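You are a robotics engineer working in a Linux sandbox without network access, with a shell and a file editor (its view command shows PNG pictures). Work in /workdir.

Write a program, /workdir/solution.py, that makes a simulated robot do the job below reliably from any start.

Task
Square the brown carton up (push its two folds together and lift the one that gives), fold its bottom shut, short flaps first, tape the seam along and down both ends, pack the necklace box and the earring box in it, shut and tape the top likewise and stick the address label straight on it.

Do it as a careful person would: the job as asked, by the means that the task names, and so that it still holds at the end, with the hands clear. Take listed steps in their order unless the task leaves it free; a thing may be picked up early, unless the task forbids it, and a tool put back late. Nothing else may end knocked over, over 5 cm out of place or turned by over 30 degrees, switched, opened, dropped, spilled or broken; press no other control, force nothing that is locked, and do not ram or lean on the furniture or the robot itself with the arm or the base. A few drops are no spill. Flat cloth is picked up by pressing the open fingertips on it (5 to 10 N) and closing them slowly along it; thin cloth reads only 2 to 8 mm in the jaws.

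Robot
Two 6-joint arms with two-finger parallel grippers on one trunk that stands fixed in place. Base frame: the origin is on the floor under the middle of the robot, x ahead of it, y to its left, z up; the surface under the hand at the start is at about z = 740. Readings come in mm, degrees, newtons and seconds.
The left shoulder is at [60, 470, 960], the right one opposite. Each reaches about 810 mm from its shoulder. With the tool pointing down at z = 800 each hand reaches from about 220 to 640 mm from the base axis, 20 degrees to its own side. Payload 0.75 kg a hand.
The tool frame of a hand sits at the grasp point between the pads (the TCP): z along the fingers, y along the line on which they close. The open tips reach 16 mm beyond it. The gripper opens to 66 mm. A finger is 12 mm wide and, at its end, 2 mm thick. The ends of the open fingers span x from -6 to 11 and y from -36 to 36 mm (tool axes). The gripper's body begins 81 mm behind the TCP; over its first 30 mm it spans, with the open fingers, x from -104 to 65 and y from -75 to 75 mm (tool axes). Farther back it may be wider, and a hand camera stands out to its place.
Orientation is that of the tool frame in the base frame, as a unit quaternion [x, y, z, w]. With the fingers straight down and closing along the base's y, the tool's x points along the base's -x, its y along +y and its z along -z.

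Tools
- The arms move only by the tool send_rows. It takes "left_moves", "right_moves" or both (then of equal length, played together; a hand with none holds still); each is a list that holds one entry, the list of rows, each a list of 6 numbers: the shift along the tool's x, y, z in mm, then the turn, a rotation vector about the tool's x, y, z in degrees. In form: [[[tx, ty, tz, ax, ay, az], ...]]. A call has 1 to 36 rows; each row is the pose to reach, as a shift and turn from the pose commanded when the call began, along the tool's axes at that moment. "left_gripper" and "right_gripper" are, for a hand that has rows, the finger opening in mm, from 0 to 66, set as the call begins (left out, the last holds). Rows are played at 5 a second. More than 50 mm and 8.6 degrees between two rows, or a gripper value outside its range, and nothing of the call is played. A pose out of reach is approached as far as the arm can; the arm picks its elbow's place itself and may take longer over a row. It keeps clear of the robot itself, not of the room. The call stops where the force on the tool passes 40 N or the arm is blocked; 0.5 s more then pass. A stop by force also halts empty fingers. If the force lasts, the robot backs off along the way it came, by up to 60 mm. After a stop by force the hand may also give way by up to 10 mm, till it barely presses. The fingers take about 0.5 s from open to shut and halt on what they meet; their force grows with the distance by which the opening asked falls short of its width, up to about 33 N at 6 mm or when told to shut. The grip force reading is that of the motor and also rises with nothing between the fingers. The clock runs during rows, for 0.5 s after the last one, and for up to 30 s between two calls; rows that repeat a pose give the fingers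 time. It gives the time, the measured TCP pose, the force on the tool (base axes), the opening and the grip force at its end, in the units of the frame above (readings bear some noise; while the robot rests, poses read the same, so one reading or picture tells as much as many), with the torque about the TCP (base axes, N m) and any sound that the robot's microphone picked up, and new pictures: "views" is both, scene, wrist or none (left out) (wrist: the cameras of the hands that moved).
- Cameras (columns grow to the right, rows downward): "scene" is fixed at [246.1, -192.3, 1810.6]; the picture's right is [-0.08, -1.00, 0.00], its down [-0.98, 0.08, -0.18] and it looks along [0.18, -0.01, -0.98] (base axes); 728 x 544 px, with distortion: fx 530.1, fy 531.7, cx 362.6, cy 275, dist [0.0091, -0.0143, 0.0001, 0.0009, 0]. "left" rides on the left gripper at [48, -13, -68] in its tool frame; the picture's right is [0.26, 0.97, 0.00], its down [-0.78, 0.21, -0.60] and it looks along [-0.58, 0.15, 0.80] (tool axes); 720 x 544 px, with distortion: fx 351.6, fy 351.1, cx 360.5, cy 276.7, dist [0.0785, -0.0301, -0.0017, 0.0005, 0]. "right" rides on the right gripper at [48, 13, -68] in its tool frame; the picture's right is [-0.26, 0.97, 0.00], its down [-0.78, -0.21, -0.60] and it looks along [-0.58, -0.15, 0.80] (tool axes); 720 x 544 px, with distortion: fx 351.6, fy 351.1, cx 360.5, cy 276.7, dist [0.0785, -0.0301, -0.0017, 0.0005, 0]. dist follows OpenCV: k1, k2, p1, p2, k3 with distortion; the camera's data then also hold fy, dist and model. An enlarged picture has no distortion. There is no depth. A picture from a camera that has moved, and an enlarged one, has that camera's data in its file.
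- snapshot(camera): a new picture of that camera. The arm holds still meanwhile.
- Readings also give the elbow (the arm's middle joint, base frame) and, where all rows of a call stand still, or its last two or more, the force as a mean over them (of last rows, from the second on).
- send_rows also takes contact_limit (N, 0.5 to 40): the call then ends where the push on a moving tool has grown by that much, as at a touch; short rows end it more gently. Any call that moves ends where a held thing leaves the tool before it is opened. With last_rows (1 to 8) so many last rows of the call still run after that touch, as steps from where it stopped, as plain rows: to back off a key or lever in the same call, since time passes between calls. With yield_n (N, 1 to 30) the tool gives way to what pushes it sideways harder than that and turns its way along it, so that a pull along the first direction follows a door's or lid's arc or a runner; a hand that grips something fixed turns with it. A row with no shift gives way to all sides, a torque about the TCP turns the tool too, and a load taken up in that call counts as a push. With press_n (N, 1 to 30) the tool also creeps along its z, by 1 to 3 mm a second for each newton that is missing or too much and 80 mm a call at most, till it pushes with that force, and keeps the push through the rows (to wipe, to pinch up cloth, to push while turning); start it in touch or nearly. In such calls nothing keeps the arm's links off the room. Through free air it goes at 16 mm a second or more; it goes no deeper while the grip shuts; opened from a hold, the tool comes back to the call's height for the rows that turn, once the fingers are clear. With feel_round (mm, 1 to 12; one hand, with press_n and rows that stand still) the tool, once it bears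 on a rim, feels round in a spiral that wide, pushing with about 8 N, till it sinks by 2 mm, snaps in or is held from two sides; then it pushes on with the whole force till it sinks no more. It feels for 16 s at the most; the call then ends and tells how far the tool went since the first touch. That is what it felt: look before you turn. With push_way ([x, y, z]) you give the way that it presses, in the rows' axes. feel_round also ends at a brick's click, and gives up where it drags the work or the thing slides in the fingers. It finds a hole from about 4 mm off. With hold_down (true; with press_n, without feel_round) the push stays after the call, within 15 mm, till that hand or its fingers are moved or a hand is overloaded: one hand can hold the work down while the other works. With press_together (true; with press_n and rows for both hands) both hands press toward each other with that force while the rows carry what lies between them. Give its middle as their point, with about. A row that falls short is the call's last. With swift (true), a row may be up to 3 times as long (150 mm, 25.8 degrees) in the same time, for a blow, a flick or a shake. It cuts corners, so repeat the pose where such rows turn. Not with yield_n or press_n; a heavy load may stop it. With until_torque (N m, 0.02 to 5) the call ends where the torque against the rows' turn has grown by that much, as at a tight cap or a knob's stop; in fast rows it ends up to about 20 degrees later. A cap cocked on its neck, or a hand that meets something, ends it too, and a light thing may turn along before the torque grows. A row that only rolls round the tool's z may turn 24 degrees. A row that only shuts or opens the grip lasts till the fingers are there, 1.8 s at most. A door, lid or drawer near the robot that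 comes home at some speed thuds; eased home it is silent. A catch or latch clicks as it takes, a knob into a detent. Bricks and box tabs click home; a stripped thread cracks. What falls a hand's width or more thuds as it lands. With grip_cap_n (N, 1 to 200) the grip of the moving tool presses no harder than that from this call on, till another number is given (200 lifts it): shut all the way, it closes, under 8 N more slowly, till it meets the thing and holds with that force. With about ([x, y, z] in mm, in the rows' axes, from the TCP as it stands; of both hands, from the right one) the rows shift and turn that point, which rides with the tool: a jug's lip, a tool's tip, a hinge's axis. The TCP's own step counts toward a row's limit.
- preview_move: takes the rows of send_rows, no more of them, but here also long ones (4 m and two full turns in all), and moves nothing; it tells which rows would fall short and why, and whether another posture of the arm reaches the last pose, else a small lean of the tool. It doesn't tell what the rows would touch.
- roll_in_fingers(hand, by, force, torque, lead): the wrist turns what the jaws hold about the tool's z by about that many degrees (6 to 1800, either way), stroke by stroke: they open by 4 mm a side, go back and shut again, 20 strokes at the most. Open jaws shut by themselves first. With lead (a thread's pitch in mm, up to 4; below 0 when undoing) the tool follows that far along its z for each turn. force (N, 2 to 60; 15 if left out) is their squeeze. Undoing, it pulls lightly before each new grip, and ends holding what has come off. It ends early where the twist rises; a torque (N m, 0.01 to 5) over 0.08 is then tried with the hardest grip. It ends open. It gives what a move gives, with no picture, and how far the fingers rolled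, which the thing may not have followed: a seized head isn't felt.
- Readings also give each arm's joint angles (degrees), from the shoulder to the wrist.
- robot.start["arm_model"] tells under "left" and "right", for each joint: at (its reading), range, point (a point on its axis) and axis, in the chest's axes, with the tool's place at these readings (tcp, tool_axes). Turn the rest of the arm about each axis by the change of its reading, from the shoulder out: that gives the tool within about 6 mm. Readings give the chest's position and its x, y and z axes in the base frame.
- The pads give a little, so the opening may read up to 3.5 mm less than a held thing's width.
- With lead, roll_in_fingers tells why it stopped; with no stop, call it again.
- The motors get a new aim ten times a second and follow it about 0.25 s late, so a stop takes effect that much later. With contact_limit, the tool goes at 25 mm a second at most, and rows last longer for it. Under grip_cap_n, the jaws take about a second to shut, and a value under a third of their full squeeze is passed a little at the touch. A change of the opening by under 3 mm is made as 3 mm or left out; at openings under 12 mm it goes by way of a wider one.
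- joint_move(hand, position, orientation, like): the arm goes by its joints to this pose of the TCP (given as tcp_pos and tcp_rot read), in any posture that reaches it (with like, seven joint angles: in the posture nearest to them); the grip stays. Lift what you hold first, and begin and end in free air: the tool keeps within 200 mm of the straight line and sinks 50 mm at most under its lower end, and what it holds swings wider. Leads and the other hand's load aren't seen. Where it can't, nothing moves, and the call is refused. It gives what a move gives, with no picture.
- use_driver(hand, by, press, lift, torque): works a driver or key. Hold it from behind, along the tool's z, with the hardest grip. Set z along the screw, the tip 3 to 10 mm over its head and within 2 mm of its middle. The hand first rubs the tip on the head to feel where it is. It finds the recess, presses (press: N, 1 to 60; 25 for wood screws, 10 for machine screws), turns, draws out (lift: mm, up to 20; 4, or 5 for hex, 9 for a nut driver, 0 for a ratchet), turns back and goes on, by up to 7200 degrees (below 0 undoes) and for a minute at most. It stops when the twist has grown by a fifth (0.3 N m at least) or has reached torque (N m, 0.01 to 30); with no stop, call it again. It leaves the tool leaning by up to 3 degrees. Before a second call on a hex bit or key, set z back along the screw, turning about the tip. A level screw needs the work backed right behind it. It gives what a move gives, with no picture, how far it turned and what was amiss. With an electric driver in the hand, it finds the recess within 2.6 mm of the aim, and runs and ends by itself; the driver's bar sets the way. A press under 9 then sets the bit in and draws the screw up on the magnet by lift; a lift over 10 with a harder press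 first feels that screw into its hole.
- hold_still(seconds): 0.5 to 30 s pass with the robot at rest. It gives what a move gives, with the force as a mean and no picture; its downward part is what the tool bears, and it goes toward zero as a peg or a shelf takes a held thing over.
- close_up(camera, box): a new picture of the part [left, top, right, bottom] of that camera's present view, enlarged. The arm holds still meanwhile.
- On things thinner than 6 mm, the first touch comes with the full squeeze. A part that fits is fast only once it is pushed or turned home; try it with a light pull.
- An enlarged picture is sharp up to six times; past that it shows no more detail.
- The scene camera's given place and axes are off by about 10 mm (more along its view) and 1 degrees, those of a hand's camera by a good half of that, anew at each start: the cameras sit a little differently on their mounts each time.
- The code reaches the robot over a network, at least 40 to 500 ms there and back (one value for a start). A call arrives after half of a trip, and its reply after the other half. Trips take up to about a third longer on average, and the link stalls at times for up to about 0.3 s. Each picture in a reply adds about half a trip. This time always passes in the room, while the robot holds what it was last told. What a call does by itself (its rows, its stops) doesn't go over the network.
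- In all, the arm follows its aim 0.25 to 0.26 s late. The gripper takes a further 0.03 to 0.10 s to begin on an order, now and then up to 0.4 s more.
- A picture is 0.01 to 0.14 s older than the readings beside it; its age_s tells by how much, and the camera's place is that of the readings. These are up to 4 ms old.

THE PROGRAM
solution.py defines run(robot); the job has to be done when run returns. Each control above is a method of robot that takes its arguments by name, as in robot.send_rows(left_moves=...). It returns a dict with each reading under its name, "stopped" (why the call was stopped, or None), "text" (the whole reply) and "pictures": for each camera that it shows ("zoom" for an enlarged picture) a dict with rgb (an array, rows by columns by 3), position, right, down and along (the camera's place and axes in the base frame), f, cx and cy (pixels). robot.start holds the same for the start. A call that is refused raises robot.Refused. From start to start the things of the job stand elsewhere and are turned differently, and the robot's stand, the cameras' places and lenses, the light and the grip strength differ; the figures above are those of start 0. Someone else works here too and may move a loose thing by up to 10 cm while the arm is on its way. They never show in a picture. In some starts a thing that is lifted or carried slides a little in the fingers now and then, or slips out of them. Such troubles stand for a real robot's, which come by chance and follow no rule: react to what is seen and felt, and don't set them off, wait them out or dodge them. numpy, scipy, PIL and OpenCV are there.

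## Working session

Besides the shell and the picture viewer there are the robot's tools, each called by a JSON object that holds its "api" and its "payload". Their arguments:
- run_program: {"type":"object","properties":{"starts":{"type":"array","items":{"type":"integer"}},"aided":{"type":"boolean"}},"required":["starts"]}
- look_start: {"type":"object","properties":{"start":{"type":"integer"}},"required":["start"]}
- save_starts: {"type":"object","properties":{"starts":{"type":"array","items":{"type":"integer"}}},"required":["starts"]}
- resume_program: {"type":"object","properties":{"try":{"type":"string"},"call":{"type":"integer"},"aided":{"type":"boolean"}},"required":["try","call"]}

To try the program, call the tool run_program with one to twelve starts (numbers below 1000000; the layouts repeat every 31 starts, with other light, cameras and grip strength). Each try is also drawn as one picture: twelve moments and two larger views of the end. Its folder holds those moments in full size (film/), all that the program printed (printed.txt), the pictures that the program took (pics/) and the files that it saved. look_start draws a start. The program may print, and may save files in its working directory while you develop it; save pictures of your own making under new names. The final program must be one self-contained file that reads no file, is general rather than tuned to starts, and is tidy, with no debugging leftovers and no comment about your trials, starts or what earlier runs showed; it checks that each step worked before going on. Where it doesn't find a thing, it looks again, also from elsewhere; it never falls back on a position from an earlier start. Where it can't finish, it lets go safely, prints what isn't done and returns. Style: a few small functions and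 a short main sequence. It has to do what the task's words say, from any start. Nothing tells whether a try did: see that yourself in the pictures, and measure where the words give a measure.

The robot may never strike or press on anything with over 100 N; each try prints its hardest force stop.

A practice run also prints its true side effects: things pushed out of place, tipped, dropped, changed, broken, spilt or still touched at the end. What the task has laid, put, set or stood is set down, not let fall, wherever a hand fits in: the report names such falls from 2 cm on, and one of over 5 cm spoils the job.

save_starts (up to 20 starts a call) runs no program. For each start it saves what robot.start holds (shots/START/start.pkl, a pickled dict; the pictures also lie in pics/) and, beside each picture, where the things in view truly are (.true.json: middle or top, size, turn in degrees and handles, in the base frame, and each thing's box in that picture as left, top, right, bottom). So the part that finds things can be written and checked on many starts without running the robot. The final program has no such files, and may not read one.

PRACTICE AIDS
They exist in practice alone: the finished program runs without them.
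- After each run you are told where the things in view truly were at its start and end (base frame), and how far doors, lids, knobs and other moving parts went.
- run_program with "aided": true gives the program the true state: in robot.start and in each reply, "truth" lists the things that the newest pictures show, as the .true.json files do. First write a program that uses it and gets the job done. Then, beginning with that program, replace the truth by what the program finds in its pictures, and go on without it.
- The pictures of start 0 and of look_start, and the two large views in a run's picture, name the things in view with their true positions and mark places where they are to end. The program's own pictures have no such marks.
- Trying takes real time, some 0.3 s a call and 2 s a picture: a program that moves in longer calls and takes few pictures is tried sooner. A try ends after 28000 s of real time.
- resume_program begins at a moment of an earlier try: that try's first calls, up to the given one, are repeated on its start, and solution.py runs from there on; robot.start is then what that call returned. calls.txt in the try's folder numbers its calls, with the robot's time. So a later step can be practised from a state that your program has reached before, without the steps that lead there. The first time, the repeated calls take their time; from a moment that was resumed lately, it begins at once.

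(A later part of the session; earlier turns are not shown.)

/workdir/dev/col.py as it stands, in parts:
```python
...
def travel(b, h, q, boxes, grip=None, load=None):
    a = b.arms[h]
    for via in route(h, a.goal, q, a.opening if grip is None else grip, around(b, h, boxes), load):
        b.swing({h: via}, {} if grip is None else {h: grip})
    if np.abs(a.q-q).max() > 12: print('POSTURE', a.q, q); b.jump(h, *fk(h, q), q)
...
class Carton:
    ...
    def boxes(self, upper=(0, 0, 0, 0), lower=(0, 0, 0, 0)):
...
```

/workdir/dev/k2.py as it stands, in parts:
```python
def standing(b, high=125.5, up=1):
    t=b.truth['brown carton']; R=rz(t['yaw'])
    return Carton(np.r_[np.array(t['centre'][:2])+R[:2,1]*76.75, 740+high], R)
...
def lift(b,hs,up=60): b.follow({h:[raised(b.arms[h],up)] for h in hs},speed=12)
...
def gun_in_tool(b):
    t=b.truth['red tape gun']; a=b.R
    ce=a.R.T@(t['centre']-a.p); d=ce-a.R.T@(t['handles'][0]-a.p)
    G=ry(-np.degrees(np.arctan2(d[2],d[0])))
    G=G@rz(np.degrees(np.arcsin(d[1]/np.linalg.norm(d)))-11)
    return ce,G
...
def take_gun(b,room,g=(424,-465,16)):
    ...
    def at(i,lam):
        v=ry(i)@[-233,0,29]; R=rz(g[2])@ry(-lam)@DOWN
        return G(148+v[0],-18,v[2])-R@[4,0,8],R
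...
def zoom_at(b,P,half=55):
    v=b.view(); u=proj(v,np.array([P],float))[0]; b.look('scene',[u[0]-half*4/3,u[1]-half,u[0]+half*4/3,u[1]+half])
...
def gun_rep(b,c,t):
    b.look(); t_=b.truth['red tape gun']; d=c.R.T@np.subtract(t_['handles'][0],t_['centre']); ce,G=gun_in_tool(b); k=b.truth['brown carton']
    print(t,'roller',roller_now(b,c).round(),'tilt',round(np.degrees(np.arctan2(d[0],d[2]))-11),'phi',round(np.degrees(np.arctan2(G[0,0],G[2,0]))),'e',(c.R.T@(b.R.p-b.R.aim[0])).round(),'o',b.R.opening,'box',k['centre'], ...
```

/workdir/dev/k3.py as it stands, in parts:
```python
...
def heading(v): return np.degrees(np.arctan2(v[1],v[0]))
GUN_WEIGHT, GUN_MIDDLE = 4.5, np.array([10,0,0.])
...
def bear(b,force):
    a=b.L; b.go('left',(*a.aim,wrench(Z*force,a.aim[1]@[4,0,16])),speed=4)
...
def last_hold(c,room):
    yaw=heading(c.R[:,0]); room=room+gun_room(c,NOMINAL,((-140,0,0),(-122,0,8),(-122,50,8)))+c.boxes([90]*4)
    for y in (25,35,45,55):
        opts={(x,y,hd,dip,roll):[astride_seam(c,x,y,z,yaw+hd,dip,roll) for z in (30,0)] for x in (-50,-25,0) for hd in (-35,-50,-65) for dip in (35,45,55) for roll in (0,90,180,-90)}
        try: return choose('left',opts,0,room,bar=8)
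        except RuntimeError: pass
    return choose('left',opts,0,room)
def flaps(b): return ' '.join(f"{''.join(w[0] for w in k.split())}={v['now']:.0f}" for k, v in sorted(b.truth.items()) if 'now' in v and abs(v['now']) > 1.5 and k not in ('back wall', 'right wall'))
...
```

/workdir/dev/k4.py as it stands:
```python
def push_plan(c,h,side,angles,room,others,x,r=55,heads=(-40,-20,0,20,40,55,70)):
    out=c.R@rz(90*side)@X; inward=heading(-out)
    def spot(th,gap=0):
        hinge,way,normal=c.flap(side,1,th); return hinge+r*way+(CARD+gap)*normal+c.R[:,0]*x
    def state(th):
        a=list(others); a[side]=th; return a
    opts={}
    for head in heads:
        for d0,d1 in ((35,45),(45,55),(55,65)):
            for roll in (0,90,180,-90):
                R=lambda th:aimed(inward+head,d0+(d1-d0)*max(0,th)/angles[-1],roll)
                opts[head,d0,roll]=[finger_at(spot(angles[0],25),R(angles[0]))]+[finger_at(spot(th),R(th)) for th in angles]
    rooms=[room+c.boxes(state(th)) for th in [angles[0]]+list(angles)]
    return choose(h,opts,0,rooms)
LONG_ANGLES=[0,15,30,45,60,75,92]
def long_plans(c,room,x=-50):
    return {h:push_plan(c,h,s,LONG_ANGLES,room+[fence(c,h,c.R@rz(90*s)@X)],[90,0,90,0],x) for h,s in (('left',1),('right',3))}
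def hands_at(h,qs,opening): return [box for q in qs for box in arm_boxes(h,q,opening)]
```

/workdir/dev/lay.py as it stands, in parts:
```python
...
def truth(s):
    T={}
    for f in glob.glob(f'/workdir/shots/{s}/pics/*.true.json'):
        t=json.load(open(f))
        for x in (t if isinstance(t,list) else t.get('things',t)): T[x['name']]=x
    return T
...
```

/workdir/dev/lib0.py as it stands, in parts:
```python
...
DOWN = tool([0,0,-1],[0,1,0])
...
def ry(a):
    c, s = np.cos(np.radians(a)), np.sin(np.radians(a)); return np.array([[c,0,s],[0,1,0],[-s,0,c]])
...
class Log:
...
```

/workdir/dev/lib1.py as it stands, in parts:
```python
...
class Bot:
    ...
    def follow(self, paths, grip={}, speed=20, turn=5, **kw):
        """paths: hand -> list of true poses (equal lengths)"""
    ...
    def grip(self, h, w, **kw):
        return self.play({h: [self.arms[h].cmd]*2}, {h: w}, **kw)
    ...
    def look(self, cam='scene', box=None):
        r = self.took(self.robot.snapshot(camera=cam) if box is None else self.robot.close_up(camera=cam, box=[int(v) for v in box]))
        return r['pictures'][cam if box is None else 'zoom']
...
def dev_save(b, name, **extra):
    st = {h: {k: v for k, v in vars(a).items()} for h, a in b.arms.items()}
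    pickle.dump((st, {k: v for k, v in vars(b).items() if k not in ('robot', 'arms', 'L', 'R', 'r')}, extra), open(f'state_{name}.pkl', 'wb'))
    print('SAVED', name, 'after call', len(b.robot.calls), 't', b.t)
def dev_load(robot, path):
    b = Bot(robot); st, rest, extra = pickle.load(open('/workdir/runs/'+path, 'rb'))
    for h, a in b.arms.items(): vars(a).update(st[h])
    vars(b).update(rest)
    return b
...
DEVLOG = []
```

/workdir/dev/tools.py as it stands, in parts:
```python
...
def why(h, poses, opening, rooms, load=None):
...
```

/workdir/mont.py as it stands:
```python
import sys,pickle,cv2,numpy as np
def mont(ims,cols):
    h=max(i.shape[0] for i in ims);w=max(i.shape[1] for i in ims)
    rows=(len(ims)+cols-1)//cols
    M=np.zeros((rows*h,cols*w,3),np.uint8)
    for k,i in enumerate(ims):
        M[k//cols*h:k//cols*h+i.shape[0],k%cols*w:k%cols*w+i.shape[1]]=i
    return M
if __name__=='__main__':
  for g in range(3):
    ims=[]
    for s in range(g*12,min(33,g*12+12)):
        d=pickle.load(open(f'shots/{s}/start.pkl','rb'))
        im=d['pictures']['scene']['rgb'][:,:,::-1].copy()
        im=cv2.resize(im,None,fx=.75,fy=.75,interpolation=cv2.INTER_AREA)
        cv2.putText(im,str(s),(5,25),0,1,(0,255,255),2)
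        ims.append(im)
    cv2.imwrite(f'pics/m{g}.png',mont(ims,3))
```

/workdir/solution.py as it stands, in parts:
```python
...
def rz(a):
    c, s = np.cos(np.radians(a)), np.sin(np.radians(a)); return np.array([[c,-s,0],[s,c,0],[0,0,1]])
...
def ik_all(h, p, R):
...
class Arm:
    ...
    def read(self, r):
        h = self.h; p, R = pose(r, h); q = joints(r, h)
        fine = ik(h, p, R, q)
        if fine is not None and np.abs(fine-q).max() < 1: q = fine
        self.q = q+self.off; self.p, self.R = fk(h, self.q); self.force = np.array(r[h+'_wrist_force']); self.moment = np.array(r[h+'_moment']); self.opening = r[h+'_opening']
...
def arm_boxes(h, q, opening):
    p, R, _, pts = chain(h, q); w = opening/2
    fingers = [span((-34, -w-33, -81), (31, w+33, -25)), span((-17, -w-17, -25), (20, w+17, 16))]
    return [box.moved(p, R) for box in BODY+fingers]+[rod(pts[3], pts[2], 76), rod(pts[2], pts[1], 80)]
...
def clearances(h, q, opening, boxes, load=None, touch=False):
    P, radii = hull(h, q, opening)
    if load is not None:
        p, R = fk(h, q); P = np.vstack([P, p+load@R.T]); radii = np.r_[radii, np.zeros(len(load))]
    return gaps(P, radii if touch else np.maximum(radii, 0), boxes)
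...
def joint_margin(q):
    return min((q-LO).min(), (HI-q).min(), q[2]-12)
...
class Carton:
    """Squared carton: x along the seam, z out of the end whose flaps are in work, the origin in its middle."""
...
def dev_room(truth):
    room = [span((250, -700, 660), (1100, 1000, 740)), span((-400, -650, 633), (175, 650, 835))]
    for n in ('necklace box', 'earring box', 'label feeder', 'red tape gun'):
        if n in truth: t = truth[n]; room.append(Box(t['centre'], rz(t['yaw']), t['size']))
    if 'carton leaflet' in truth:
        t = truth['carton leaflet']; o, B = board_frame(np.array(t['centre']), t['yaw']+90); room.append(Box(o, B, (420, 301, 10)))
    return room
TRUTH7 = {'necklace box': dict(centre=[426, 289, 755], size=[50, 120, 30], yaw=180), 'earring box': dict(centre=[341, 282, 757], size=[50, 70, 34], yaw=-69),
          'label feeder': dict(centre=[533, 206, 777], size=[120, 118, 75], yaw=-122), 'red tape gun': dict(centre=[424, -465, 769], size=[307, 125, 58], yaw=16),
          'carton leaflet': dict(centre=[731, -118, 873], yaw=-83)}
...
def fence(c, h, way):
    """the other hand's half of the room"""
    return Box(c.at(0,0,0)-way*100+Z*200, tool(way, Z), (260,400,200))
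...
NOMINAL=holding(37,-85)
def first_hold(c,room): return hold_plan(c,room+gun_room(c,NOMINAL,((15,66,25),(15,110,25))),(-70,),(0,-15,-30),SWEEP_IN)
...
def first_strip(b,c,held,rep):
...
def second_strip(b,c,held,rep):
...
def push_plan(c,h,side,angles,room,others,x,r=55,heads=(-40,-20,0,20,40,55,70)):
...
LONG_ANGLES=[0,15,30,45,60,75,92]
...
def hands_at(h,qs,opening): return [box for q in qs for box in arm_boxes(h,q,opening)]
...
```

```bash
cd /workdir; cat > /tmp/t.py <<'E'
exec(open('/workdir/solution.py').read()); exec(open('/workdir/dev/tools.py').read())
room=dev_room(TRUTH7)
for z in (865.5,794):
  c=Carton((423,-94,z),rz(-50))
  k,p,q=first_hold(c,room)
  L=hands_at('left',q,66)
  for x in (0,10,20):
    print('right at',x)
    k,p,qr=push_plan(c,'right',3,LONG_ANGLES,room+L+[fence(c,'right',-c.R[:,1])],[90,0,90,0],x)
    print([clearances('right',qr[-1],0,arm_boxes('left',qq,66)).min().round() for qq in q])
    try: push_plan(c,'left',1,LONG_ANGLES,room+[fence(c,'right',c.R[:,1])],[90,0,90,0],x)
    except Exception as e: print(e)
class Fake:
    def go(s,h,*p,**k): why(h,[x[:2] for x in p],22,room)
    def settle(s,*a): pass
c=Carton((423,-94,865.5),rz(-50)); room=dev_room({k:v for k,v in TRUTH7.items() if 'gun' not in k})
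first_strip(Fake(),c,NOMINAL,lambda t:0); list(second_strip(Fake(),c,NOMINAL,lambda t:0))
E
time python3 /tmp/t.py
```

```text
   choose left [-70 -30  38   0] score 13 [ 48.  21.  86.  47.  35. -62.] [ 50.  27.  92.  62.  26. -79.]
right at 0
   choose right [-20  35 180] score 11 [ 65.  -6. 131. -77.  37. -76.] [ 57.  13. 112. -59.  30. -97.]
[np.float64(17.0), np.float64(21.0), np.float64(20.0), np.float64(20.0)]
   choose left [ 40  35 180] score 11 [ 34.  52.  40.  53.  69. 103.] [ 44.  51.  46.  42.  61. 111.]
right at 10
   choose right [-20  35  90] score 11 [ 62.  -7. 132. 103. -34.  12.] [ 55.  12. 113. 122. -28.  -9.]
[np.float64(25.0), np.float64(23.0), np.float64(26.0), np.float64(32.0)]
   choose left [ 40  35 180] score 8 [ 34.  56.  32.  52.  72. 107.] [ 45.  54.  39.  41.  64. 113.]
right at 20
   choose right [-20  35  90] score 11 [ 60.  -8. 132. 102. -33.  11.] [ 53.  12. 113. 122. -27. -10.]
[np.float64(33.0), np.float64(32.0), np.float64(33.0), np.float64(36.0)]
   choose left [ 55  35 -90] score -9 [37. 46. 49. 50. 53. 22.] [47. 49. 49. 35. 49. 37.]
   choose left [-70 -30  38   0] score 11 [ 48.  26.  92.  62.  28. -80.] [  50.   34.   95.   84.   23. -103.]
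right at 0
   choose right [-20  35 180] score 11 [ 65.   5. 136.  81. -36. 131.] [ 57.  22. 116.  98. -25. 109.]
[np.float64(17.0), np.float64(21.0), np.float64(20.0), np.float64(20.0)]
   choose left [ 40  35 180] score 8 [34. 55. 48. 57. 63. 93.] [ 44.  55.  51.  46.  54. 103.]
right at 10
   choose right [-20  35  90] score 11 [ 62.   4. 137.  79. -34.  41.] [ 55.  21. 116.  98. -24.  18.]
[np.float64(25.0), np.float64(23.0), np.float64(26.0), np.float64(32.0)]
   choose left [ 40  35 180] score 7 [34. 58. 42. 56. 65. 96.] [ 45.  58.  45.  45.  56. 106.]
right at 20
   choose right [-20  35  90] score 11 [ 60.   3. 138.  77. -33.  42.] [ 53.  21. 117.  96. -23.  18.]
[np.float64(33.0), np.float64(32.0), np.float64(33.0), np.float64(36.0)]
   choose left [ 40  35 180] score 4 [ 35.  62.  34.  54.  67. 100.] [ 45.  62.  38.  43.  59. 109.]
   [ 310. -319. 1211.] [ 25. -30.  97.  10.  78. -14.] gap 179.0 box 1 of 6
   [ 418. -231. 1197.] [ 21.  -4.  78.  29.  75. -11.] gap 184.0 box 1 of 6
   [ 478. -162. 1177.] [25. 12. 63. 31. 73. -6.] gap 177.0 box 1 of 6
   [ 478. -162. 1158.] [25. 11. 68. 32. 70. -8.] gap 177.0 box 1 of 6
   [ 477. -161. 1158.] [27. 11. 67. 28. 69. -8.] gap 177.0 box 1 of 6
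   [ 541. -237. 1154.] [ 13.  19.  57.  36.  79. -17.] gap 171.0 box 1 of 6
   [ 547. -245. 1152.] [ 11.  21.  55.  42.  81. -17.] gap 169.0 box 1 of 6
   [ 587. -292. 1127.] [  2.  33.  45.  54.  89. -17.] gap 156.0 box 1 of 6
   [ 606. -315. 1086.] [ -2.  39.  45.  60.  91. -19.] gap 148.0 box 1 of 6
   [ 603. -311. 1086.] [ -2.  38.  47.  60.  90. -20.] gap 149.0 box 1 of 6
   [ 603. -311. 1086.] [ -2.  39.  47.  63.  91. -19.] gap 148.0 box 1 of 6
   [ 603. -311. 1042.] [ -2.  39.  55.  63.  87. -26.] gap 148.0 box 1 of 6
   [ 604. -312. 1042.] [ -2.  38.  55.  61.  86. -27.] gap 149.0 box 1 of 6
   [ 618. -328. 1055.] [ -3.  42.  45.  59.  90. -24.] gap 144.0 box 1 of 6
   [ 583. -288. 1174.] [  5.  35.  28.  44.  95. -11.] gap 154.0 box 1 of 6
   [ 440. -304. 1201.] [ 10.  -5.  77.  30.  81. -22.] gap 184.0 box 1 of 6
   [ 276. -139. 1191.] [ 64. -12.  86. -14.  72.  24.] gap 185.0 box 1 of 6
   [ 266.   -3. 1171.] [ 74.  12.  61. -20.  76.  33.] gap 177.0 box 1 of 6
   [ 312.   36. 1106.] [ 69.  20.  61. -18.  66.  32.] gap 170.0 box 1 of 6
   [ 335.    8. 1106.] [ 64.  15.  68. -12.  61.  28.] gap 174.0 box 1 of 6
   [ 340.    2. 1107.] [ 64.  16.  68. -15.  62.  27.] gap 174.0 box 1 of 6
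   [ 340.    2. 1149.] [ 64.  17.  57. -14.  71.  25.] gap 172.0 box 1 of 6
   [ 340.    3. 1149.] [62. 16. 60. -9. 68. 25.] gap 174.0 box 1 of 6
   [ 344.   -2. 1173.] [61. 17. 54. -6. 72. 24.] gap 173.0 box 1 of 6
   [ 363.  -25. 1174.] [56. 14. 58. -1. 70. 20.] gap 175.0 box 1 of 6
   [ 363.  -25. 1168.] [56. 13. 60. -2. 69. 20.] gap 176.0 box 1 of 6
   [ 363.  -25. 1169.] [56. 13. 60. -2. 69. 20.] gap 176.0 box 1 of 6
   [ 461. -142. 1167.] [33. 10. 65. 17. 69. -3.] gap 178.0 box 1 of 6
   [ 461. -142. 1169.] [33. 10. 65. 18. 69. -3.] gap 178.0 box 1 of 6
   [ 481. -165. 1211.] [29. 15. 49. 20. 81. -3.] gap 174.0 box 1 of 6
   [ 310. -319. 1211.] [ 25. -30.  97.  10.  78. -14.] gap 179.0 box 1 of 6
real	0m12.233s
user	0m12.257s
sys	0m0.107s
```

```bash
cd /workdir; cat >> dev/k4.py <<'E'
def shut_long(b,c,room,rep):
    k,p,q=first_hold(c,room)
    plans={'left':push_plan(c,'left',1,LONG_ANGLES,room+[fence(c,'left',c.R[:,1])],[90,0,90,0],0),
           'right':push_plan(c,'right',3,LONG_ANGLES,room+hands_at('left',q,66)+[fence(c,'right',-c.R[:,1])],[90,0,90,0],12)}
    for h,(k,poses,qs) in plans.items(): travel(b,h,qs[0],room+c.boxes([90,0,90,0]),0)
    b.follow({h:p[1][1:] for h,p in plans.items()},speed=8); rep('folded')
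    lift(b,['left'],80); c=standing(b,c.c[2]-740); k,p,q=first_hold(c,room)
    travel(b,'left',q[0],room+c.boxes([90,45,90,90]),66); b.go('left',*p[1:],speed=8); rep('on'); bear(b,14); rep('bear')
    lift(b,['right'],80); rep('alone')
def gun_way(g,i,lam):
    v=ry(i)@[-233,0,29]; R=rz(g[2])@ry(-lam)@DOWN
    return np.array([g[0],g[1],740.])+rz(g[2])@[148+v[0],-18,v[2]]-R@[4,0,8],R
def put_gun(b,room,g=(424,-465,16)):
    p,R=gun_way(g,62,66)
    b.go('right',(p+110*Z,rz(g[2])@ry(-37)@DOWN),(p+40*Z,R),speed=15,turn=3); b.settle('right'); b.go('right',(p,R),speed=6)
    b.R.weight=(0,np.zeros(3))
    b.go('right',*[gun_way(g,i,lam) for i,lam in ((50,72),(38,66),(26,45),(13,20),(0,0))],speed=10,turn=4)
    b.grip('right',66); p,R=gun_way(g,0,0); b.go('right',(p+100*Z,R))
E
cat > dev/e37.py <<'E'
def run(robot):
    robot=Log(robot); b=dev_load(robot,'067_start7/state_crimped.pkl'); room=dev_room(TRUTH7)
    def rep(t): c=standing(b); print(t,c.c[:2].round(),round(heading(c.R[:,0])),flaps(b),'Le',(c.R.T@(b.L.p-b.L.aim[0])).round())
    shut_long(b,standing(b),room,rep); c=standing(b); dev_save(b,'held')
    take_gun(b,room+c.boxes([90]*4)); b.R.weight=(GUN_WEIGHT,NOMINAL[0]+NOMINAL[1]@GUN_MIDDLE)
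    b.look(); held=gun_in_tool(b); print(held[0],NOMINAL[0]); dev_save(b,'gun',held=held)
    first_strip(b,c,held,lambda t:gun_rep(b,c,t)); lift(b,['left'],80); rep('strip'); zoom_at(b,c.at(0,0,50),80); dev_save(b,'strip1',held=held)
    c=standing(b); k,p,q=last_hold(c,room); travel(b,'left',q[0],room+c.boxes([90]*4),0); b.go('left',p[1],speed=6)
    g=second_strip(b,c,held,lambda t:gun_rep(b,c,t)); next(g); bear(b,16); next(g)
    b.go('left',p[0],(p[0][0]+c.R@[-30,110,40],p[0][1]),speed=12); list(g); zoom_at(b,c.at(0,0,50),80); dev_save(b,'strip2',held=held)
    put_gun(b,room); b.look(); print(b.truth['red tape gun']); dev_save(b,'taped')
    pickle.dump(DEVLOG,open('devlog.pkl','wb'))
E
./mk k1 k2 k3 k4 e37
```

```text
(no output)
```

{"api": "resume_program", "payload": {"try": "067_start7", "call": 143, "aided": true}}

```text
start 7: the program crashed; ended at 436 s after 44 calls; force stops 0; side effects: carton back bottom is still touched; carton front bottom is still touched; tape gun is still touched; picture: runs/069_start7/film.png
truly, at the start (base frame, mm): brown carton middle [415.0, -60.0, 742.0], turned -89.0 degrees; necklace box middle [366.0, 119.0, 755.0], turned -120.0 degrees; brown carton inside top [371.0, -61.0, 818.0], turned -89.0 degrees; earring box middle [341.0, 282.0, 757.0], turned -69.0 degrees; address label middle [501.0, 226.0, 815.0], turned -122.0 degrees; label feeder middle [533.0, 206.0, 777.0], turned -122.0 degrees; brown carton left bottom flap middle [330.0, -32.0, 748.0], turned to 0.0 degrees (shut 90.0, open 0.0); brown carton front bottom flap middle [327.0, -62.0, 742.0], turned to 0.0 degrees (shut 90.0, open 0.0); brown carton left wall middle [415.0, -30.0, 748.0], turned to 2.0 degrees (shut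 90.0, open 0.0); brown carton back bottom flap middle [330.0, -212.0, 751.0], turned to 0.0 degrees (shut 90.0, open 0.0); brown carton back wall middle [419.0, -210.0, 751.0], turned to 178.0 degrees (shut 90.0, open 0.0); brown carton left top flap middle [500.0, -28.0, 748.0], turned to 0.0 degrees (shut 90.0, open 0.0); brown carton front top flap middle [504.0, -58.0, 742.0], turned to 0.0 degrees (shut 90.0, open 0.0); brown carton back top flap middle [508.0, -208.0, 751.0], turned to 0.0 degrees (shut 90.0, open 0.0); duster middle [336.0, 502.0, 760.0], its own corners [[322.0, 521.0, 741.0], [285.0, 430.0, 746.0], [390.0, 440.0, 741.0], [392.0, 612.0, 741.0]], 18% lying open
truly, at the end (base frame, mm): brown carton middle [370.0, -128.0, 869.0], turned -50.0 degrees; necklace box middle [426.0, 289.0, 755.0], turned 180.0 degrees; brown carton inside top [428.0, -78.0, 914.0], turned -50.0 degrees; earring box middle [341.0, 282.0, 757.0], turned -69.0 degrees; address label middle [501.0, 226.0, 815.0], turned -122.0 degrees; brown carton left bottom flap middle [384.0, -29.0, 914.0], turned to 90.2 degrees (shut 90.0, open 0.0); brown carton left wall middle [362.0, 0.0, 866.0], turned to 87.4 degrees (shut 90.0, open 0.0); brown carton front bottom flap middle [398.0, -103.0, 920.0], turned to 90.3 degrees (shut 90.0, open 0.0); brown carton back bottom flap middle [461.0, -58.0, 920.0], turned to 90.3 degrees (shut 90.0, open 0.0); red tape gun middle [557.0, -233.0, 995.0], turned 128.0 degrees; brown carton back wall middle [491.0, -34.0, 869.0], turned to 92.6 degrees (shut 90.0, open 0.0); brown carton right bottom flap middle [476.0, -132.0, 915.0], turned to 93.6 degrees (shut 90.0, open 0.0); brown carton front top flap middle [372.0, -130.0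, 780.0], turned to 0.8 degrees (shut 90.0, open 0.0); brown carton right wall middle [500.0, -163.0, 872.0], turned to 87.4 degrees (shut 90.0, open 0.0); brown carton right top flap middle [501.0, -165.0, 787.0], turned to 0.0 degrees (shut 90.0, open 0.0); carton leaflet middle [731.0, -118.0, 873.0], turned -83.0 degrees
truly, parts that move: brown carton left bottom flap turns from 90 (shut) to 0 (open) degrees: 0 at the start, 0 to 90.2 on the way, 90.2 at the end; brown carton front bottom flap turns from 90 (shut) to 0 (open) degrees: 0 at the start, 0 to 90.3 on the way, 90.3 at the end; brown carton left wall turns from 90 (shut) to 0 (open) degrees: 2 at the start, 2 to 88 on the way, 87.4 at the end; brown carton back bottom flap turns from 90 (shut) to 0 (open) degrees: 0 at the start, -0.3 to 90.3 on the way, 90.3 at the end; brown carton back wall turns from 90 (shut) to 0 (open) degrees: 178 at the start, 92 to 178 on the way, 92.6 at the end; brown carton left top flap turns from 90 (shut) to 0 (open) degrees: 0 at the start, 0 to 0 on the way, 0 at the end; brown carton front top flap turns from 90 (shut) to 0 (open) degrees: 0 at the start, 0 to 0.8 on the way, 0.8 at the end; brown carton back top flap turns from 90 (shut) to 0 (open) degrees: 0 at the start, 0 to 2.9 on the way, 2.1 at the end
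2.  63.  28. -81.]
on [434. -84.] -50 bbf=79 btf=3 fbf=86 lbf=90 lw=87 rbf=94 Le [4. 4. 9.]
bear [433. -84.] -50 bbf=90 btf=3 fbf=90 lbf=90 lw=87 rbf=94 Le [1. 1. 2.]
alone [433. -85.] -50 bbf=90 btf=3 fbf=90 lbf=90 lw=87 rbf=94 Le [1. 1. 2.]
SAVED held after call 18 t 377.9
[46.9 21.1 76.7] [55.2 18.  75.9]
SAVED gun after call 29 t 404.6
over roller [ 8. -1. 87.] tilt 27 phi 36 dq [-0.1 -0.2 -0.4  0.3  0.3  0.1] o 21.9 box [0. 0.] -50 M -0.1 Le [-0. -0.  2.]
  EXTRA 417.6 send_rows {'heard': 'rip'}
down roller [11. -2. 66.] tilt 25 phi 36 dq [ 0.2 -0.5  0.1  0.3  0.2  1. ] o 21.9 box [0. 0.] -50 M 0.6 Le [-0. -0.  2.]
  EXTRA 422.9 send_rows {'heard': 'rip, rip, rip'}
end roller [86. -1. 65.] tilt 31 phi 34 dq [ 0.4 -0.3  0.7 -0.2  0.5  1.5] o 22.5 box [0. 0.] -50 M 0.5 Le [-0. -0.  2.]
round roller [121.   3.  43.] tilt 51 phi 35 dq [ 0.1 -0.5  1.2 -0.3 -0.3 -0.3] o 21.9 box [0. 0.] -50 M -0.7 Le [-0. -0.  2.]
  EXTRA 431.8 send_rows {'heard': 'rip'}
wall roller [116.   8.  40.] tilt 50 phi 32 dq [ 0.1 -0.2  0.8  0.   0.6  0.1] o 23.0 box [-4.  0.] -50 M -1.6 Le [ 0. -1.  3.]
  EXTRA 435.1 send_rows {'heard': 'rip'}
low roller [115.   5.   2.] tilt 50 phi 33 dq [-0.2 -0.5  0.4  0.3  1.2  0.5] o 23.0 box [-4.  1.] -50 M -1.1 Le [ 0. -1.  3.]
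Traceback (most recent call last):
  File "solution.py", line 745, in run
    first_strip(b,c,held,lambda t:gun_rep(b,c,t)); lift(b,['left'],80); rep('strip'); zoom_at(b,c.at(0,0,50),80); dev_save(b,'strip1',held=held)
    ~~~~~~~~~~~^^^^^^^^^^^^^^^^^^^^^^^^^^^^^^^^^^
  File "solution.py", line 686, in first_strip
    b.go('right',G(122,2,50),G(150,10,48),G(160,90,30),G(140,100,15,-120),speed=10,turn=3); rep('cut')
    ~~~~^^^^^^^^^^^^^^^^^^^^^^^^^^^^^^^^^^^^^^^^^^^^^^^^^^^^^^^^^^^^^^^^^^^^^^^^^^^^^^^^^^
  File "solution.py", line 209, in go
    return self.follow({h: list(poses)}, {} if grip is None else {h: grip}, **kw)
           ~~~~~~~~~~~^^^^^^^^^^^^^^^^^^^^^^^^^^^^^^^^^^^^^^^^^^^^^^^^^^^^^^^^^^^
  File "solution.py", line 191, in follow
    if q is None or (q < LO).any() or (q > HI).any(): raise RuntimeError(f'{h} cannot reach {p} {q}')
                                                      ^^^^^^^^^^^^^^^^^^^^^^^^^^^^^^^^^^^^^^^^^^^^^^^
RuntimeError: right cannot reach [ 590.8 -283.7 1168. ] None
```

```bash
cd /workdir; python3 - <<'E'
s=open('dev/k3.py').read()
s=s.replace("G(122,2,50),G(150,10,48),G(160,90,30),G(140,100,15,-120)","G(122,2,50),G(140,5,46),G(145,40,36,-130),G(130,100,15,-200)")
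open('dev/k3.py','w').write(s)
s=open('dev/e37.py').read()
a=s.index("    shut_long"); b_=s.index("    first_strip")
s=s[:a]+"    held=pickle.load(open('/workdir/runs/069_start7/state_gun.pkl','rb'))[2]['held']; c=standing(b)\n"+s[b_:]
s=s.replace('067_start7/state_crimped','069_start7/state_gun')
open('dev/e38.py','w').write(s)
E
./mk k1 k2 k3 k4 e38; cat > /tmp/t.py <<'E'
exec(open('/workdir/solution.py').read()); exec(open('/workdir/dev/tools.py').read())
class Fake:
    R=Arm('right')
    def go(s,h,*p,**k):
        for x in p:
            q=ik_all(h,*x[:2])
            if not q or joint_margin(min(q,key=lambda q:abs(q[3])))<8: print('tight',x[0],q)
    def settle(s,*a): pass
    def grip(s,*a): pass
held=pickle.load(open('/workdir/runs/069_start7/state_gun.pkl','rb'))[2]['held']
c=Carton((433,-85,865.5),rz(-50)); room=dev_room(TRUTH7)
first_strip(Fake(),c,held,lambda t:0); list(second_strip(Fake(),c,held,lambda t:0)); put_gun(Fake(),room)
last_hold(c,room)
E
time python3 /tmp/t.py
```

```text
   choose left [-50  25 -65  45 180] score 14 [40. 46. 48. 45. 76. 98.] [40. 47. 52. 46. 73. 94.]
real	0m1.969s
user	0m1.679s
sys	0m0.241s
```

{"api": "resume_program", "payload": {"try": "069_start7", "call": 172, "aided": true}}

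```text
start 7: the program ran to its end; ended at 524 s after 53 calls; force stops 0; side effects: none; picture: runs/070_start7/film.png
truly, at the start (base frame, mm): brown carton middle [415.0, -60.0, 742.0], turned -89.0 degrees; necklace box middle [366.0, 119.0, 755.0], turned -120.0 degrees; brown carton inside top [371.0, -61.0, 818.0], turned -89.0 degrees; earring box middle [341.0, 282.0, 757.0], turned -69.0 degrees; address label middle [501.0, 226.0, 815.0], turned -122.0 degrees; label feeder middle [533.0, 206.0, 777.0], turned -122.0 degrees; brown carton left bottom flap middle [330.0, -32.0, 748.0], turned to 0.0 degrees (shut 90.0, open 0.0); brown carton front bottom flap middle [327.0, -62.0, 742.0], turned to 0.0 degrees (shut 90.0, open 0.0); brown carton left wall middle [415.0, -30.0, 748.0], turned to 2.0 degrees (shut 90.0, open 0.0); brown carton back bottom flap middle [330.0, -212.0, 751.0], turned to 0.0 degrees (shut 90.0, open 0.0); brown carton back wall middle [419.0, -210.0, 751.0], turned to 178.0 degrees (shut 90.0, open 0.0); brown carton left top flap middle [500.0, -28.0, 748.0], turned to 0.0 degrees (shut 90.0, open 0.0); brown carton front top flap middle [504.0, -58.0, 742.0], turned to 0.0 degrees (shut 90.0, open 0.0); brown carton back top flap middle [508.0, -208.0, 751.0], turned to 0.0 degrees (shut 90.0, open 0.0); duster middle [336.0, 502.0, 760.0], its own corners [[322.0, 521.0, 741.0], [285.0, 430.0, 746.0], [390.0, 440.0, 741.0], [392.0, 612.0, 741.0]], 18% lying open
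truly, at the end (base frame, mm): brown carton middle [463.0, -257.0, 866.0], turned -48.0 degrees; necklace box middle [426.0, 289.0, 755.0], turned 180.0 degrees; brown carton inside top [520.0, -205.0, 911.0], turned -48.0 degrees; earring box middle [341.0, 282.0, 757.0], turned -69.0 degrees; address label middle [501.0, 226.0, 815.0], turned -122.0 degrees; red tape gun middle [440.0, -463.0, 769.0], turned 16.0 degrees; brown carton left wall middle [450.0, -129.0, 866.0], turned to 87.4 degrees (shut 90.0, open 0.0); brown carton left bottom flap middle [474.0, -158.0, 913.0], turned to 90.2 degrees (shut 90.0, open 0.0); label feeder middle [533.0, 206.0, 777.0], turned -122.0 degrees; brown carton back bottom flap middle [552.0, -184.0, 917.0], turned to 90.3 degrees (shut 90.0, open 0.0); brown carton back wall middle [581.0, -159.0, 866.0], turned to 92.6 degrees (shut 90.0, open 0.0); brown carton front top flap middle [463.0, -257.0, 778.0], turned to 0.6 degrees (shut 90.0, open 0.0); brown carton left top flap middle [451.0, -129.0, 782.0], turned to 1.2 degrees (shut 90.0, open 0.0); brown carton front bottom flap middle [491.0, -231.0, 917.0], turned to 90.2 degrees (shut 90.0, open 0.0); brown carton right wall middle [594.0, -287.0, 866.0], turned to 87.4 degrees (shut 90.0, open 0.0); brown carton right bottom flap middle [569.0, -258.0, 911.0], turned to 93.4 degrees (shut 90.0, open 0.0)
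truly, parts that move: brown carton left bottom flap turns from 90 (shut) to 0 (open) degrees: 0 at the start, 0 to 90.3 on the way, 90.2 at the end; brown carton front bottom flap turns from 90 (shut) to 0 (open) degrees: 0 at the start, 0 to 90.4 on the way, 90.2 at the end; brown carton left wall turns from 90 (shut) to 0 (open) degrees: 2 at the start, 2 to 88 on the way, 87.4 at the end; brown carton back bottom flap turns from 90 (shut) to 0 (open) degrees: 0 at the start, -0.3 to 90.4 on the way, 90.3 at the end; brown carton back wall turns from 90 (shut) to 0 (open) degrees: 178 at the start, 92 to 178 on the way, 92.6 at the end; brown carton left top flap turns from 90 (shut) to 0 (open) degrees: 0 at the start, 0 to 1.2 on the way, 1.2 at the end; brown carton front top flap turns from 90 (shut) to 0 (open) degrees: 0 at the start, 0 to 1 on the way, 0.6 at the end; brown carton back top flap turns from 90 (shut) to 0 (open) degrees: 0 at the start, 0 to 2.9 on the way, 1.3 at the end
over roller [10.  1. 80.] tilt 26 phi 36 dq [ 0.1  0.2 -0.3  0.1  0.1 -0.1] o 21.9 box [0. 0.] -50 M -0.4 Le [-0. -0.  2.]
  EXTRA 418.1 send_rows {'heard': 'rip'}
down roller [10.  1. 66.] tilt 25 phi 35 dq [ 0.3 -0.8  0.2 -0.   0.1  1.1] o 21.9 box [0. 0.] -50 M 0.6 Le [-0. -1.  2.]
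  EXTRA 423.3 send_rows {'heard': 'rip, rip, rip'}
end roller [86. -1. 65.] tilt 31 phi 35 dq [ 0.5 -0.7  0.9 -0.3  0.2  1.3] o 22.5 box [-1. -1.] -50 M 0.5 Le [-0. -1.  2.]
round roller [121.   4.  43.] tilt 50 phi 34 dq [ 0.1 -0.3 -0.1 -0.6  0.2  0.4] o 21.9 box [-1. -1.] -50 M -0.7 Le [-0. -1.  2.]
  EXTRA 432.3 send_rows {'heard': 'rip'}
wall roller [116.   6.  40.] tilt 49 phi 32 dq [-0.  -0.2  0.  -0.   1.2  0.2] o 23.0 box [-4. -0.] -50 M -1.7 Le [ 0. -1.  3.]
  EXTRA 435.6 send_rows {'heard': 'rip'}
low roller [115.   5.   2.] tilt 50 phi 33 dq [-0.2 -0.8  0.5  0.2  1.   0.6] o 23.0 box [-4.  1.] -50 M -1.3 Le [ 0. -1.  3.]
  EXTRA 444.0 send_rows {'heard': 'snap'}
cut roller [ 144. -187.   84.] tilt 11 phi 33 dq [-0.2  0.   0.5  0.3 -0.1 -0.3] o 22.8 box [-1.  1.] -50 M -0.2 Le [-0. -1.  2.]
strip [433. -84.] -50 bbf=90 btf=2 fbf=90 lbf=90 lw=87 rbf=94 Le [ 2. -0. -0.]
  EXTRA None close_up {'3.40 times; it has an f, cx and cy of its own': ''}
SAVED strip1 after call 23 t 447.9
   choose left [-50  25 -65  45 180] score 14 [40. 46. 49. 45. 76. 97.] [40. 47. 52. 46. 73. 94.]
pre roller [-134.   10.   -9.] tilt -1 phi 34 dq [ 0.1 -0.2  0.5 -0.1 -0.5  0.5] o 21.9 box [0. 0.] -50 M -0.3 Le [ 4. -0.  2.]
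wall roller [-121.   16.   -9.] tilt 7 phi 32 dq [ 0.  -0.3  0.1 -0.2  0.1 -0.3] o 23.0 box [0. 0.] -50 M 1.4 Le [ 3. -0.  2.]
high roller [-120.   15.   29.] tilt 7 phi 32 dq [ 0.2 -0.5  1.1 -0.9 -0.5  0.5] o 23.0 box [0. 0.] -50 M 1.2 Le [ 2. -1.  2.]
top roller [-103.    9.   42.] tilt 10 phi 32 dq [-0.2 -0.   0.9  0.3  0.1  0. ] o 21.9 box [18. -1.] -50 M 0.1 Le [ 2.  1. -0.]
mid roller [32. 10. 37.] tilt 14 phi 32 dq [ 0.2  0.6  0.8 -0.7  0.4  0.1] o 21.9 box [152. -11.] -48 M -0.2 Le [ 2.  1. -0.]
cut roller [ 128. -214.   92.] tilt 1 phi 32 dq [-0.1 -0.   0.2  0.1 -0.3  0.3] o 21.9 box [152. -11.] -48 M 0.0 Le [ 2.  2. -1.]
  EXTRA None close_up {'3.40 times; it has an f, cx and cy of its own': ''}
SAVED strip2 after call 44 t 500.8
{'name': 'red tape gun', 'centre': [440.0, -463.0, 769.0], 'size': [307.0, 125.0, 58.0], 'yaw': 16.0, 'tilt': 0, 'foot_top_z': [740.0, 798.0], 'handles': [[355.0, -505.0, 769.0]]}
SAVED taped after call 53 t 523.7
```

```bash
cd /workdir
cat > /tmp/t.py <<'E'
exec(open('/workdir/solution.py').read())
class S: pass
for f in ('069_start7/state_gun','070_start7/state_strip1','070_start7/state_strip2'):
    st,rest,ex=pickle.load(open(f'/workdir/runs/{f}.pkl','rb'))
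    b=S(); b.truth=rest['truth']; b.R=S(); vars(b.R).update(st['right'])
    if 'red tape gun' not in b.truth: print(f,'no gun'); continue
    ce,G=gun_in_tool(b); print(f,ce,'grip in gun',G.T@([4,0,8]-ce),'x',G[:,0]*100,b.R.opening, b.truth['red tape gun'])
E
python3 /tmp/t.py; ./show 070 : 4 0.5
```

```text
069_start7/state_gun [46.9 21.1 76.7] grip in gun [-80.4 -22.7  -5.1] x [58.2 -2.  81.3] 21.9 {'name': 'red tape gun', 'centre': [487.0, -443.0, 981.0], 'size': [307.0, 125.0, 58.0], 'yaw': -24.0, 'tilt': 89, 'foot_top_z': [826.0, 1136.0], 'handles': [[490.0, -459.0, 1075.0]]}
070_start7/state_strip1 [50.3 11.9 90.9] grip in gun [-92.8 -22.4  -6.3] x [ 54.1 -11.1  83.4] 22.8 {'name': 'red tape gun', 'centre': [362.0, -304.0, 1098.0], 'size': [307.0, 125.0, 58.0], 'yaw': 118.0, 'tilt': 88, 'foot_top_z': [934.0, 1261.0], 'handles': [[382.0, -334.0, 1186.0]]}
070_start7/state_strip2 [51.2 19.8 94.1] grip in gun [-97.7 -21.3  -5.6] x [53.  -1.6 84.8] 21.9 {'name': 'red tape gun', 'centre': [315.0, -290.0, 1100.0], 'size': [307.0, 125.0, 58.0], 'yaw': 58.0, 'tilt': 86, 'foot_top_z': [943.0, 1256.0], 'handles': [[323.0, -309.0, 1192.0]]}
22 pictures
```

View /workdir/pics/a.png

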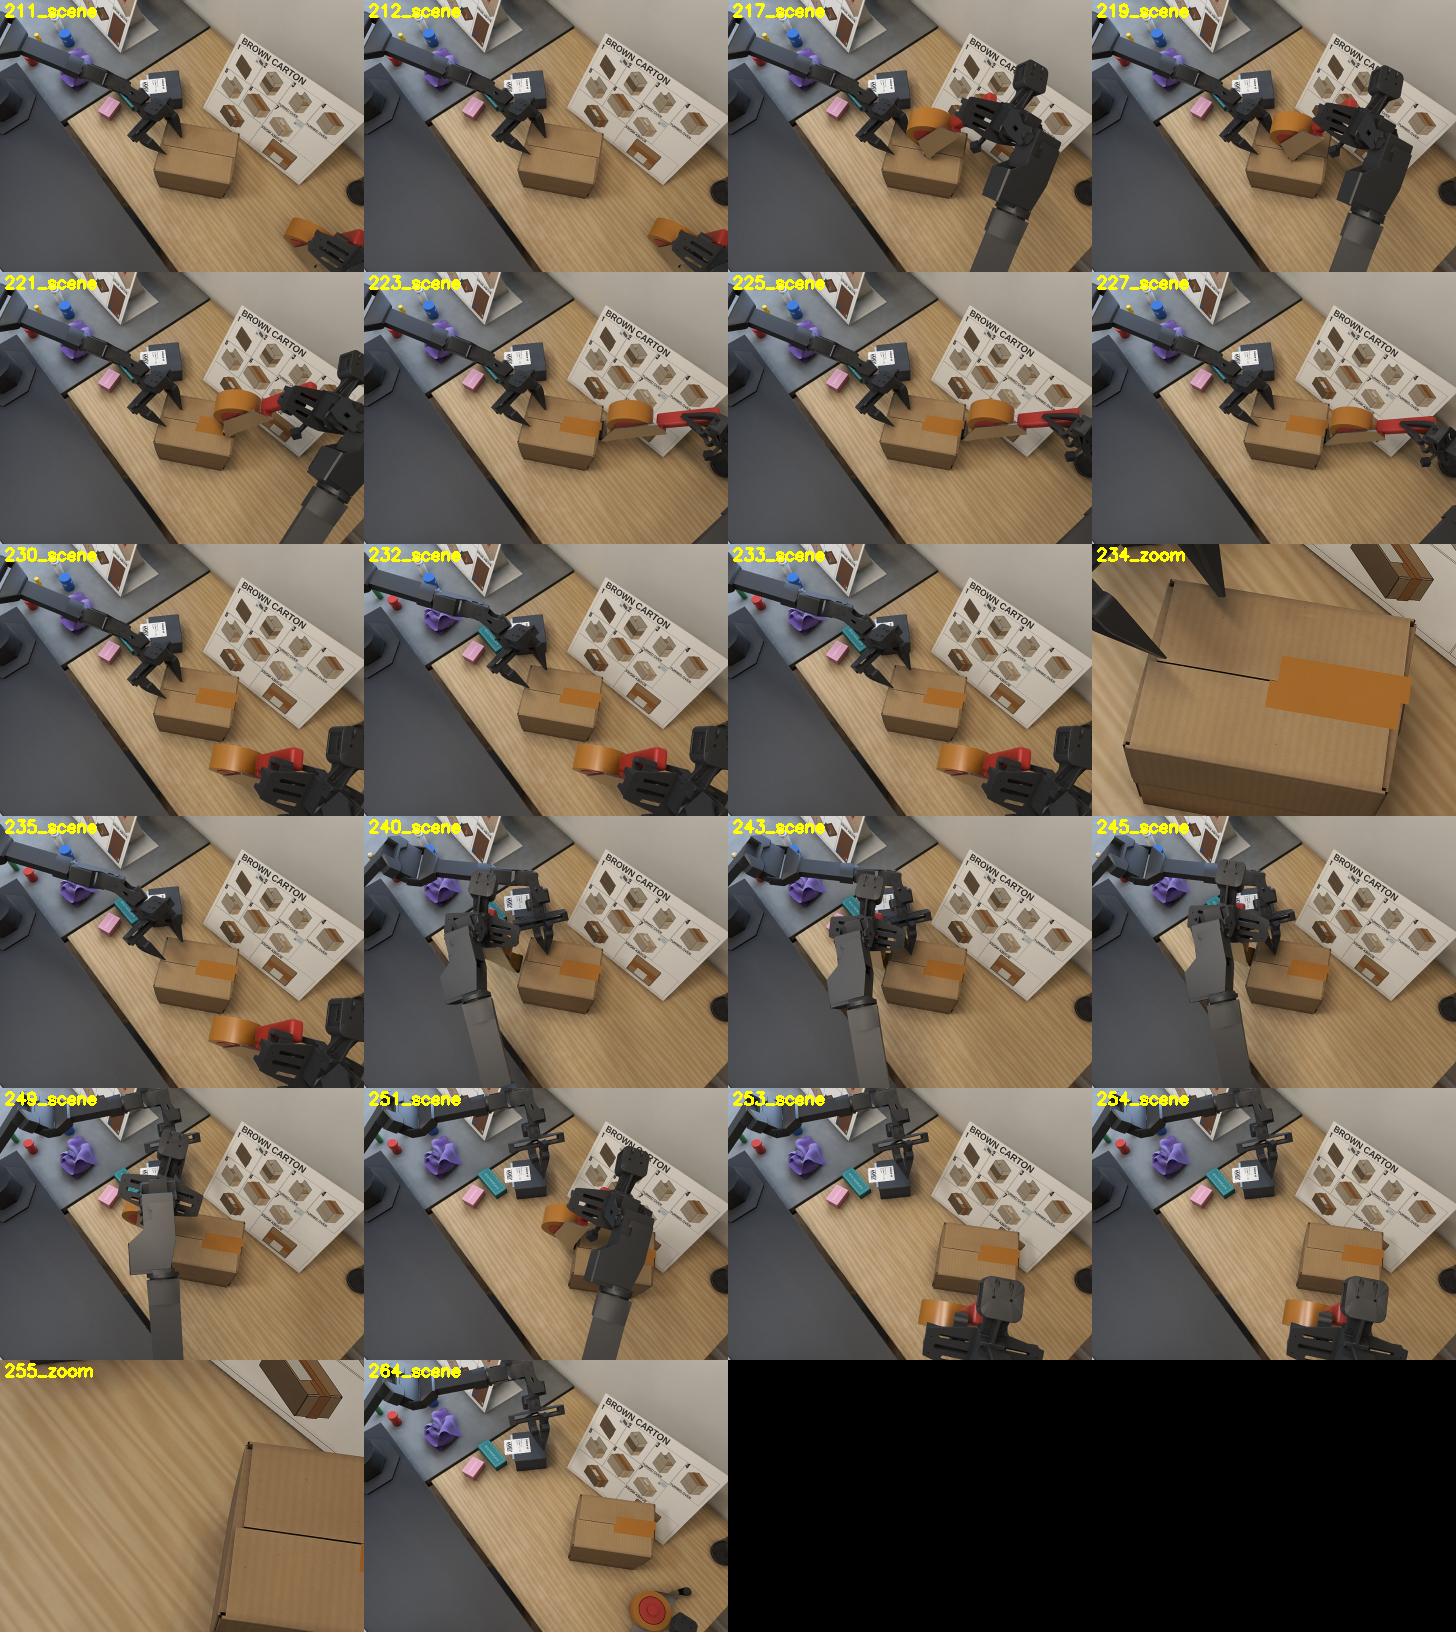

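```bash
cd /workdir; ls runs/068*/pics | grep -v json | tail -8; ls runs/06*/pics/*right*.png | tail; python3 - <<'E'
import cv2,glob
from mont import mont
a=cv2.imread(glob.glob('runs/068*/pics/*right.png')[-1])
b=cv2.imread(glob.glob('runs/070*/pics/225_scene.png')[0])[150:400,330:664]
b=cv2.resize(b,(727,544),interpolation=cv2.INTER_CUBIC)
cv2.imwrite('pics/a.png',mont([a,b],2))
E
```

```text
194_scene.png
196_scene.png
198_scene.png
208_scene.png
209_right.png
213_scene.png
215_scene.png
217_scene.png
runs/060_start7/pics/238_right.png
runs/061_start7/pics/258_right.png
runs/064_start7/pics/233_right.png
runs/065_start7/pics/214_right.png
runs/068_start7/pics/209_right.png
```

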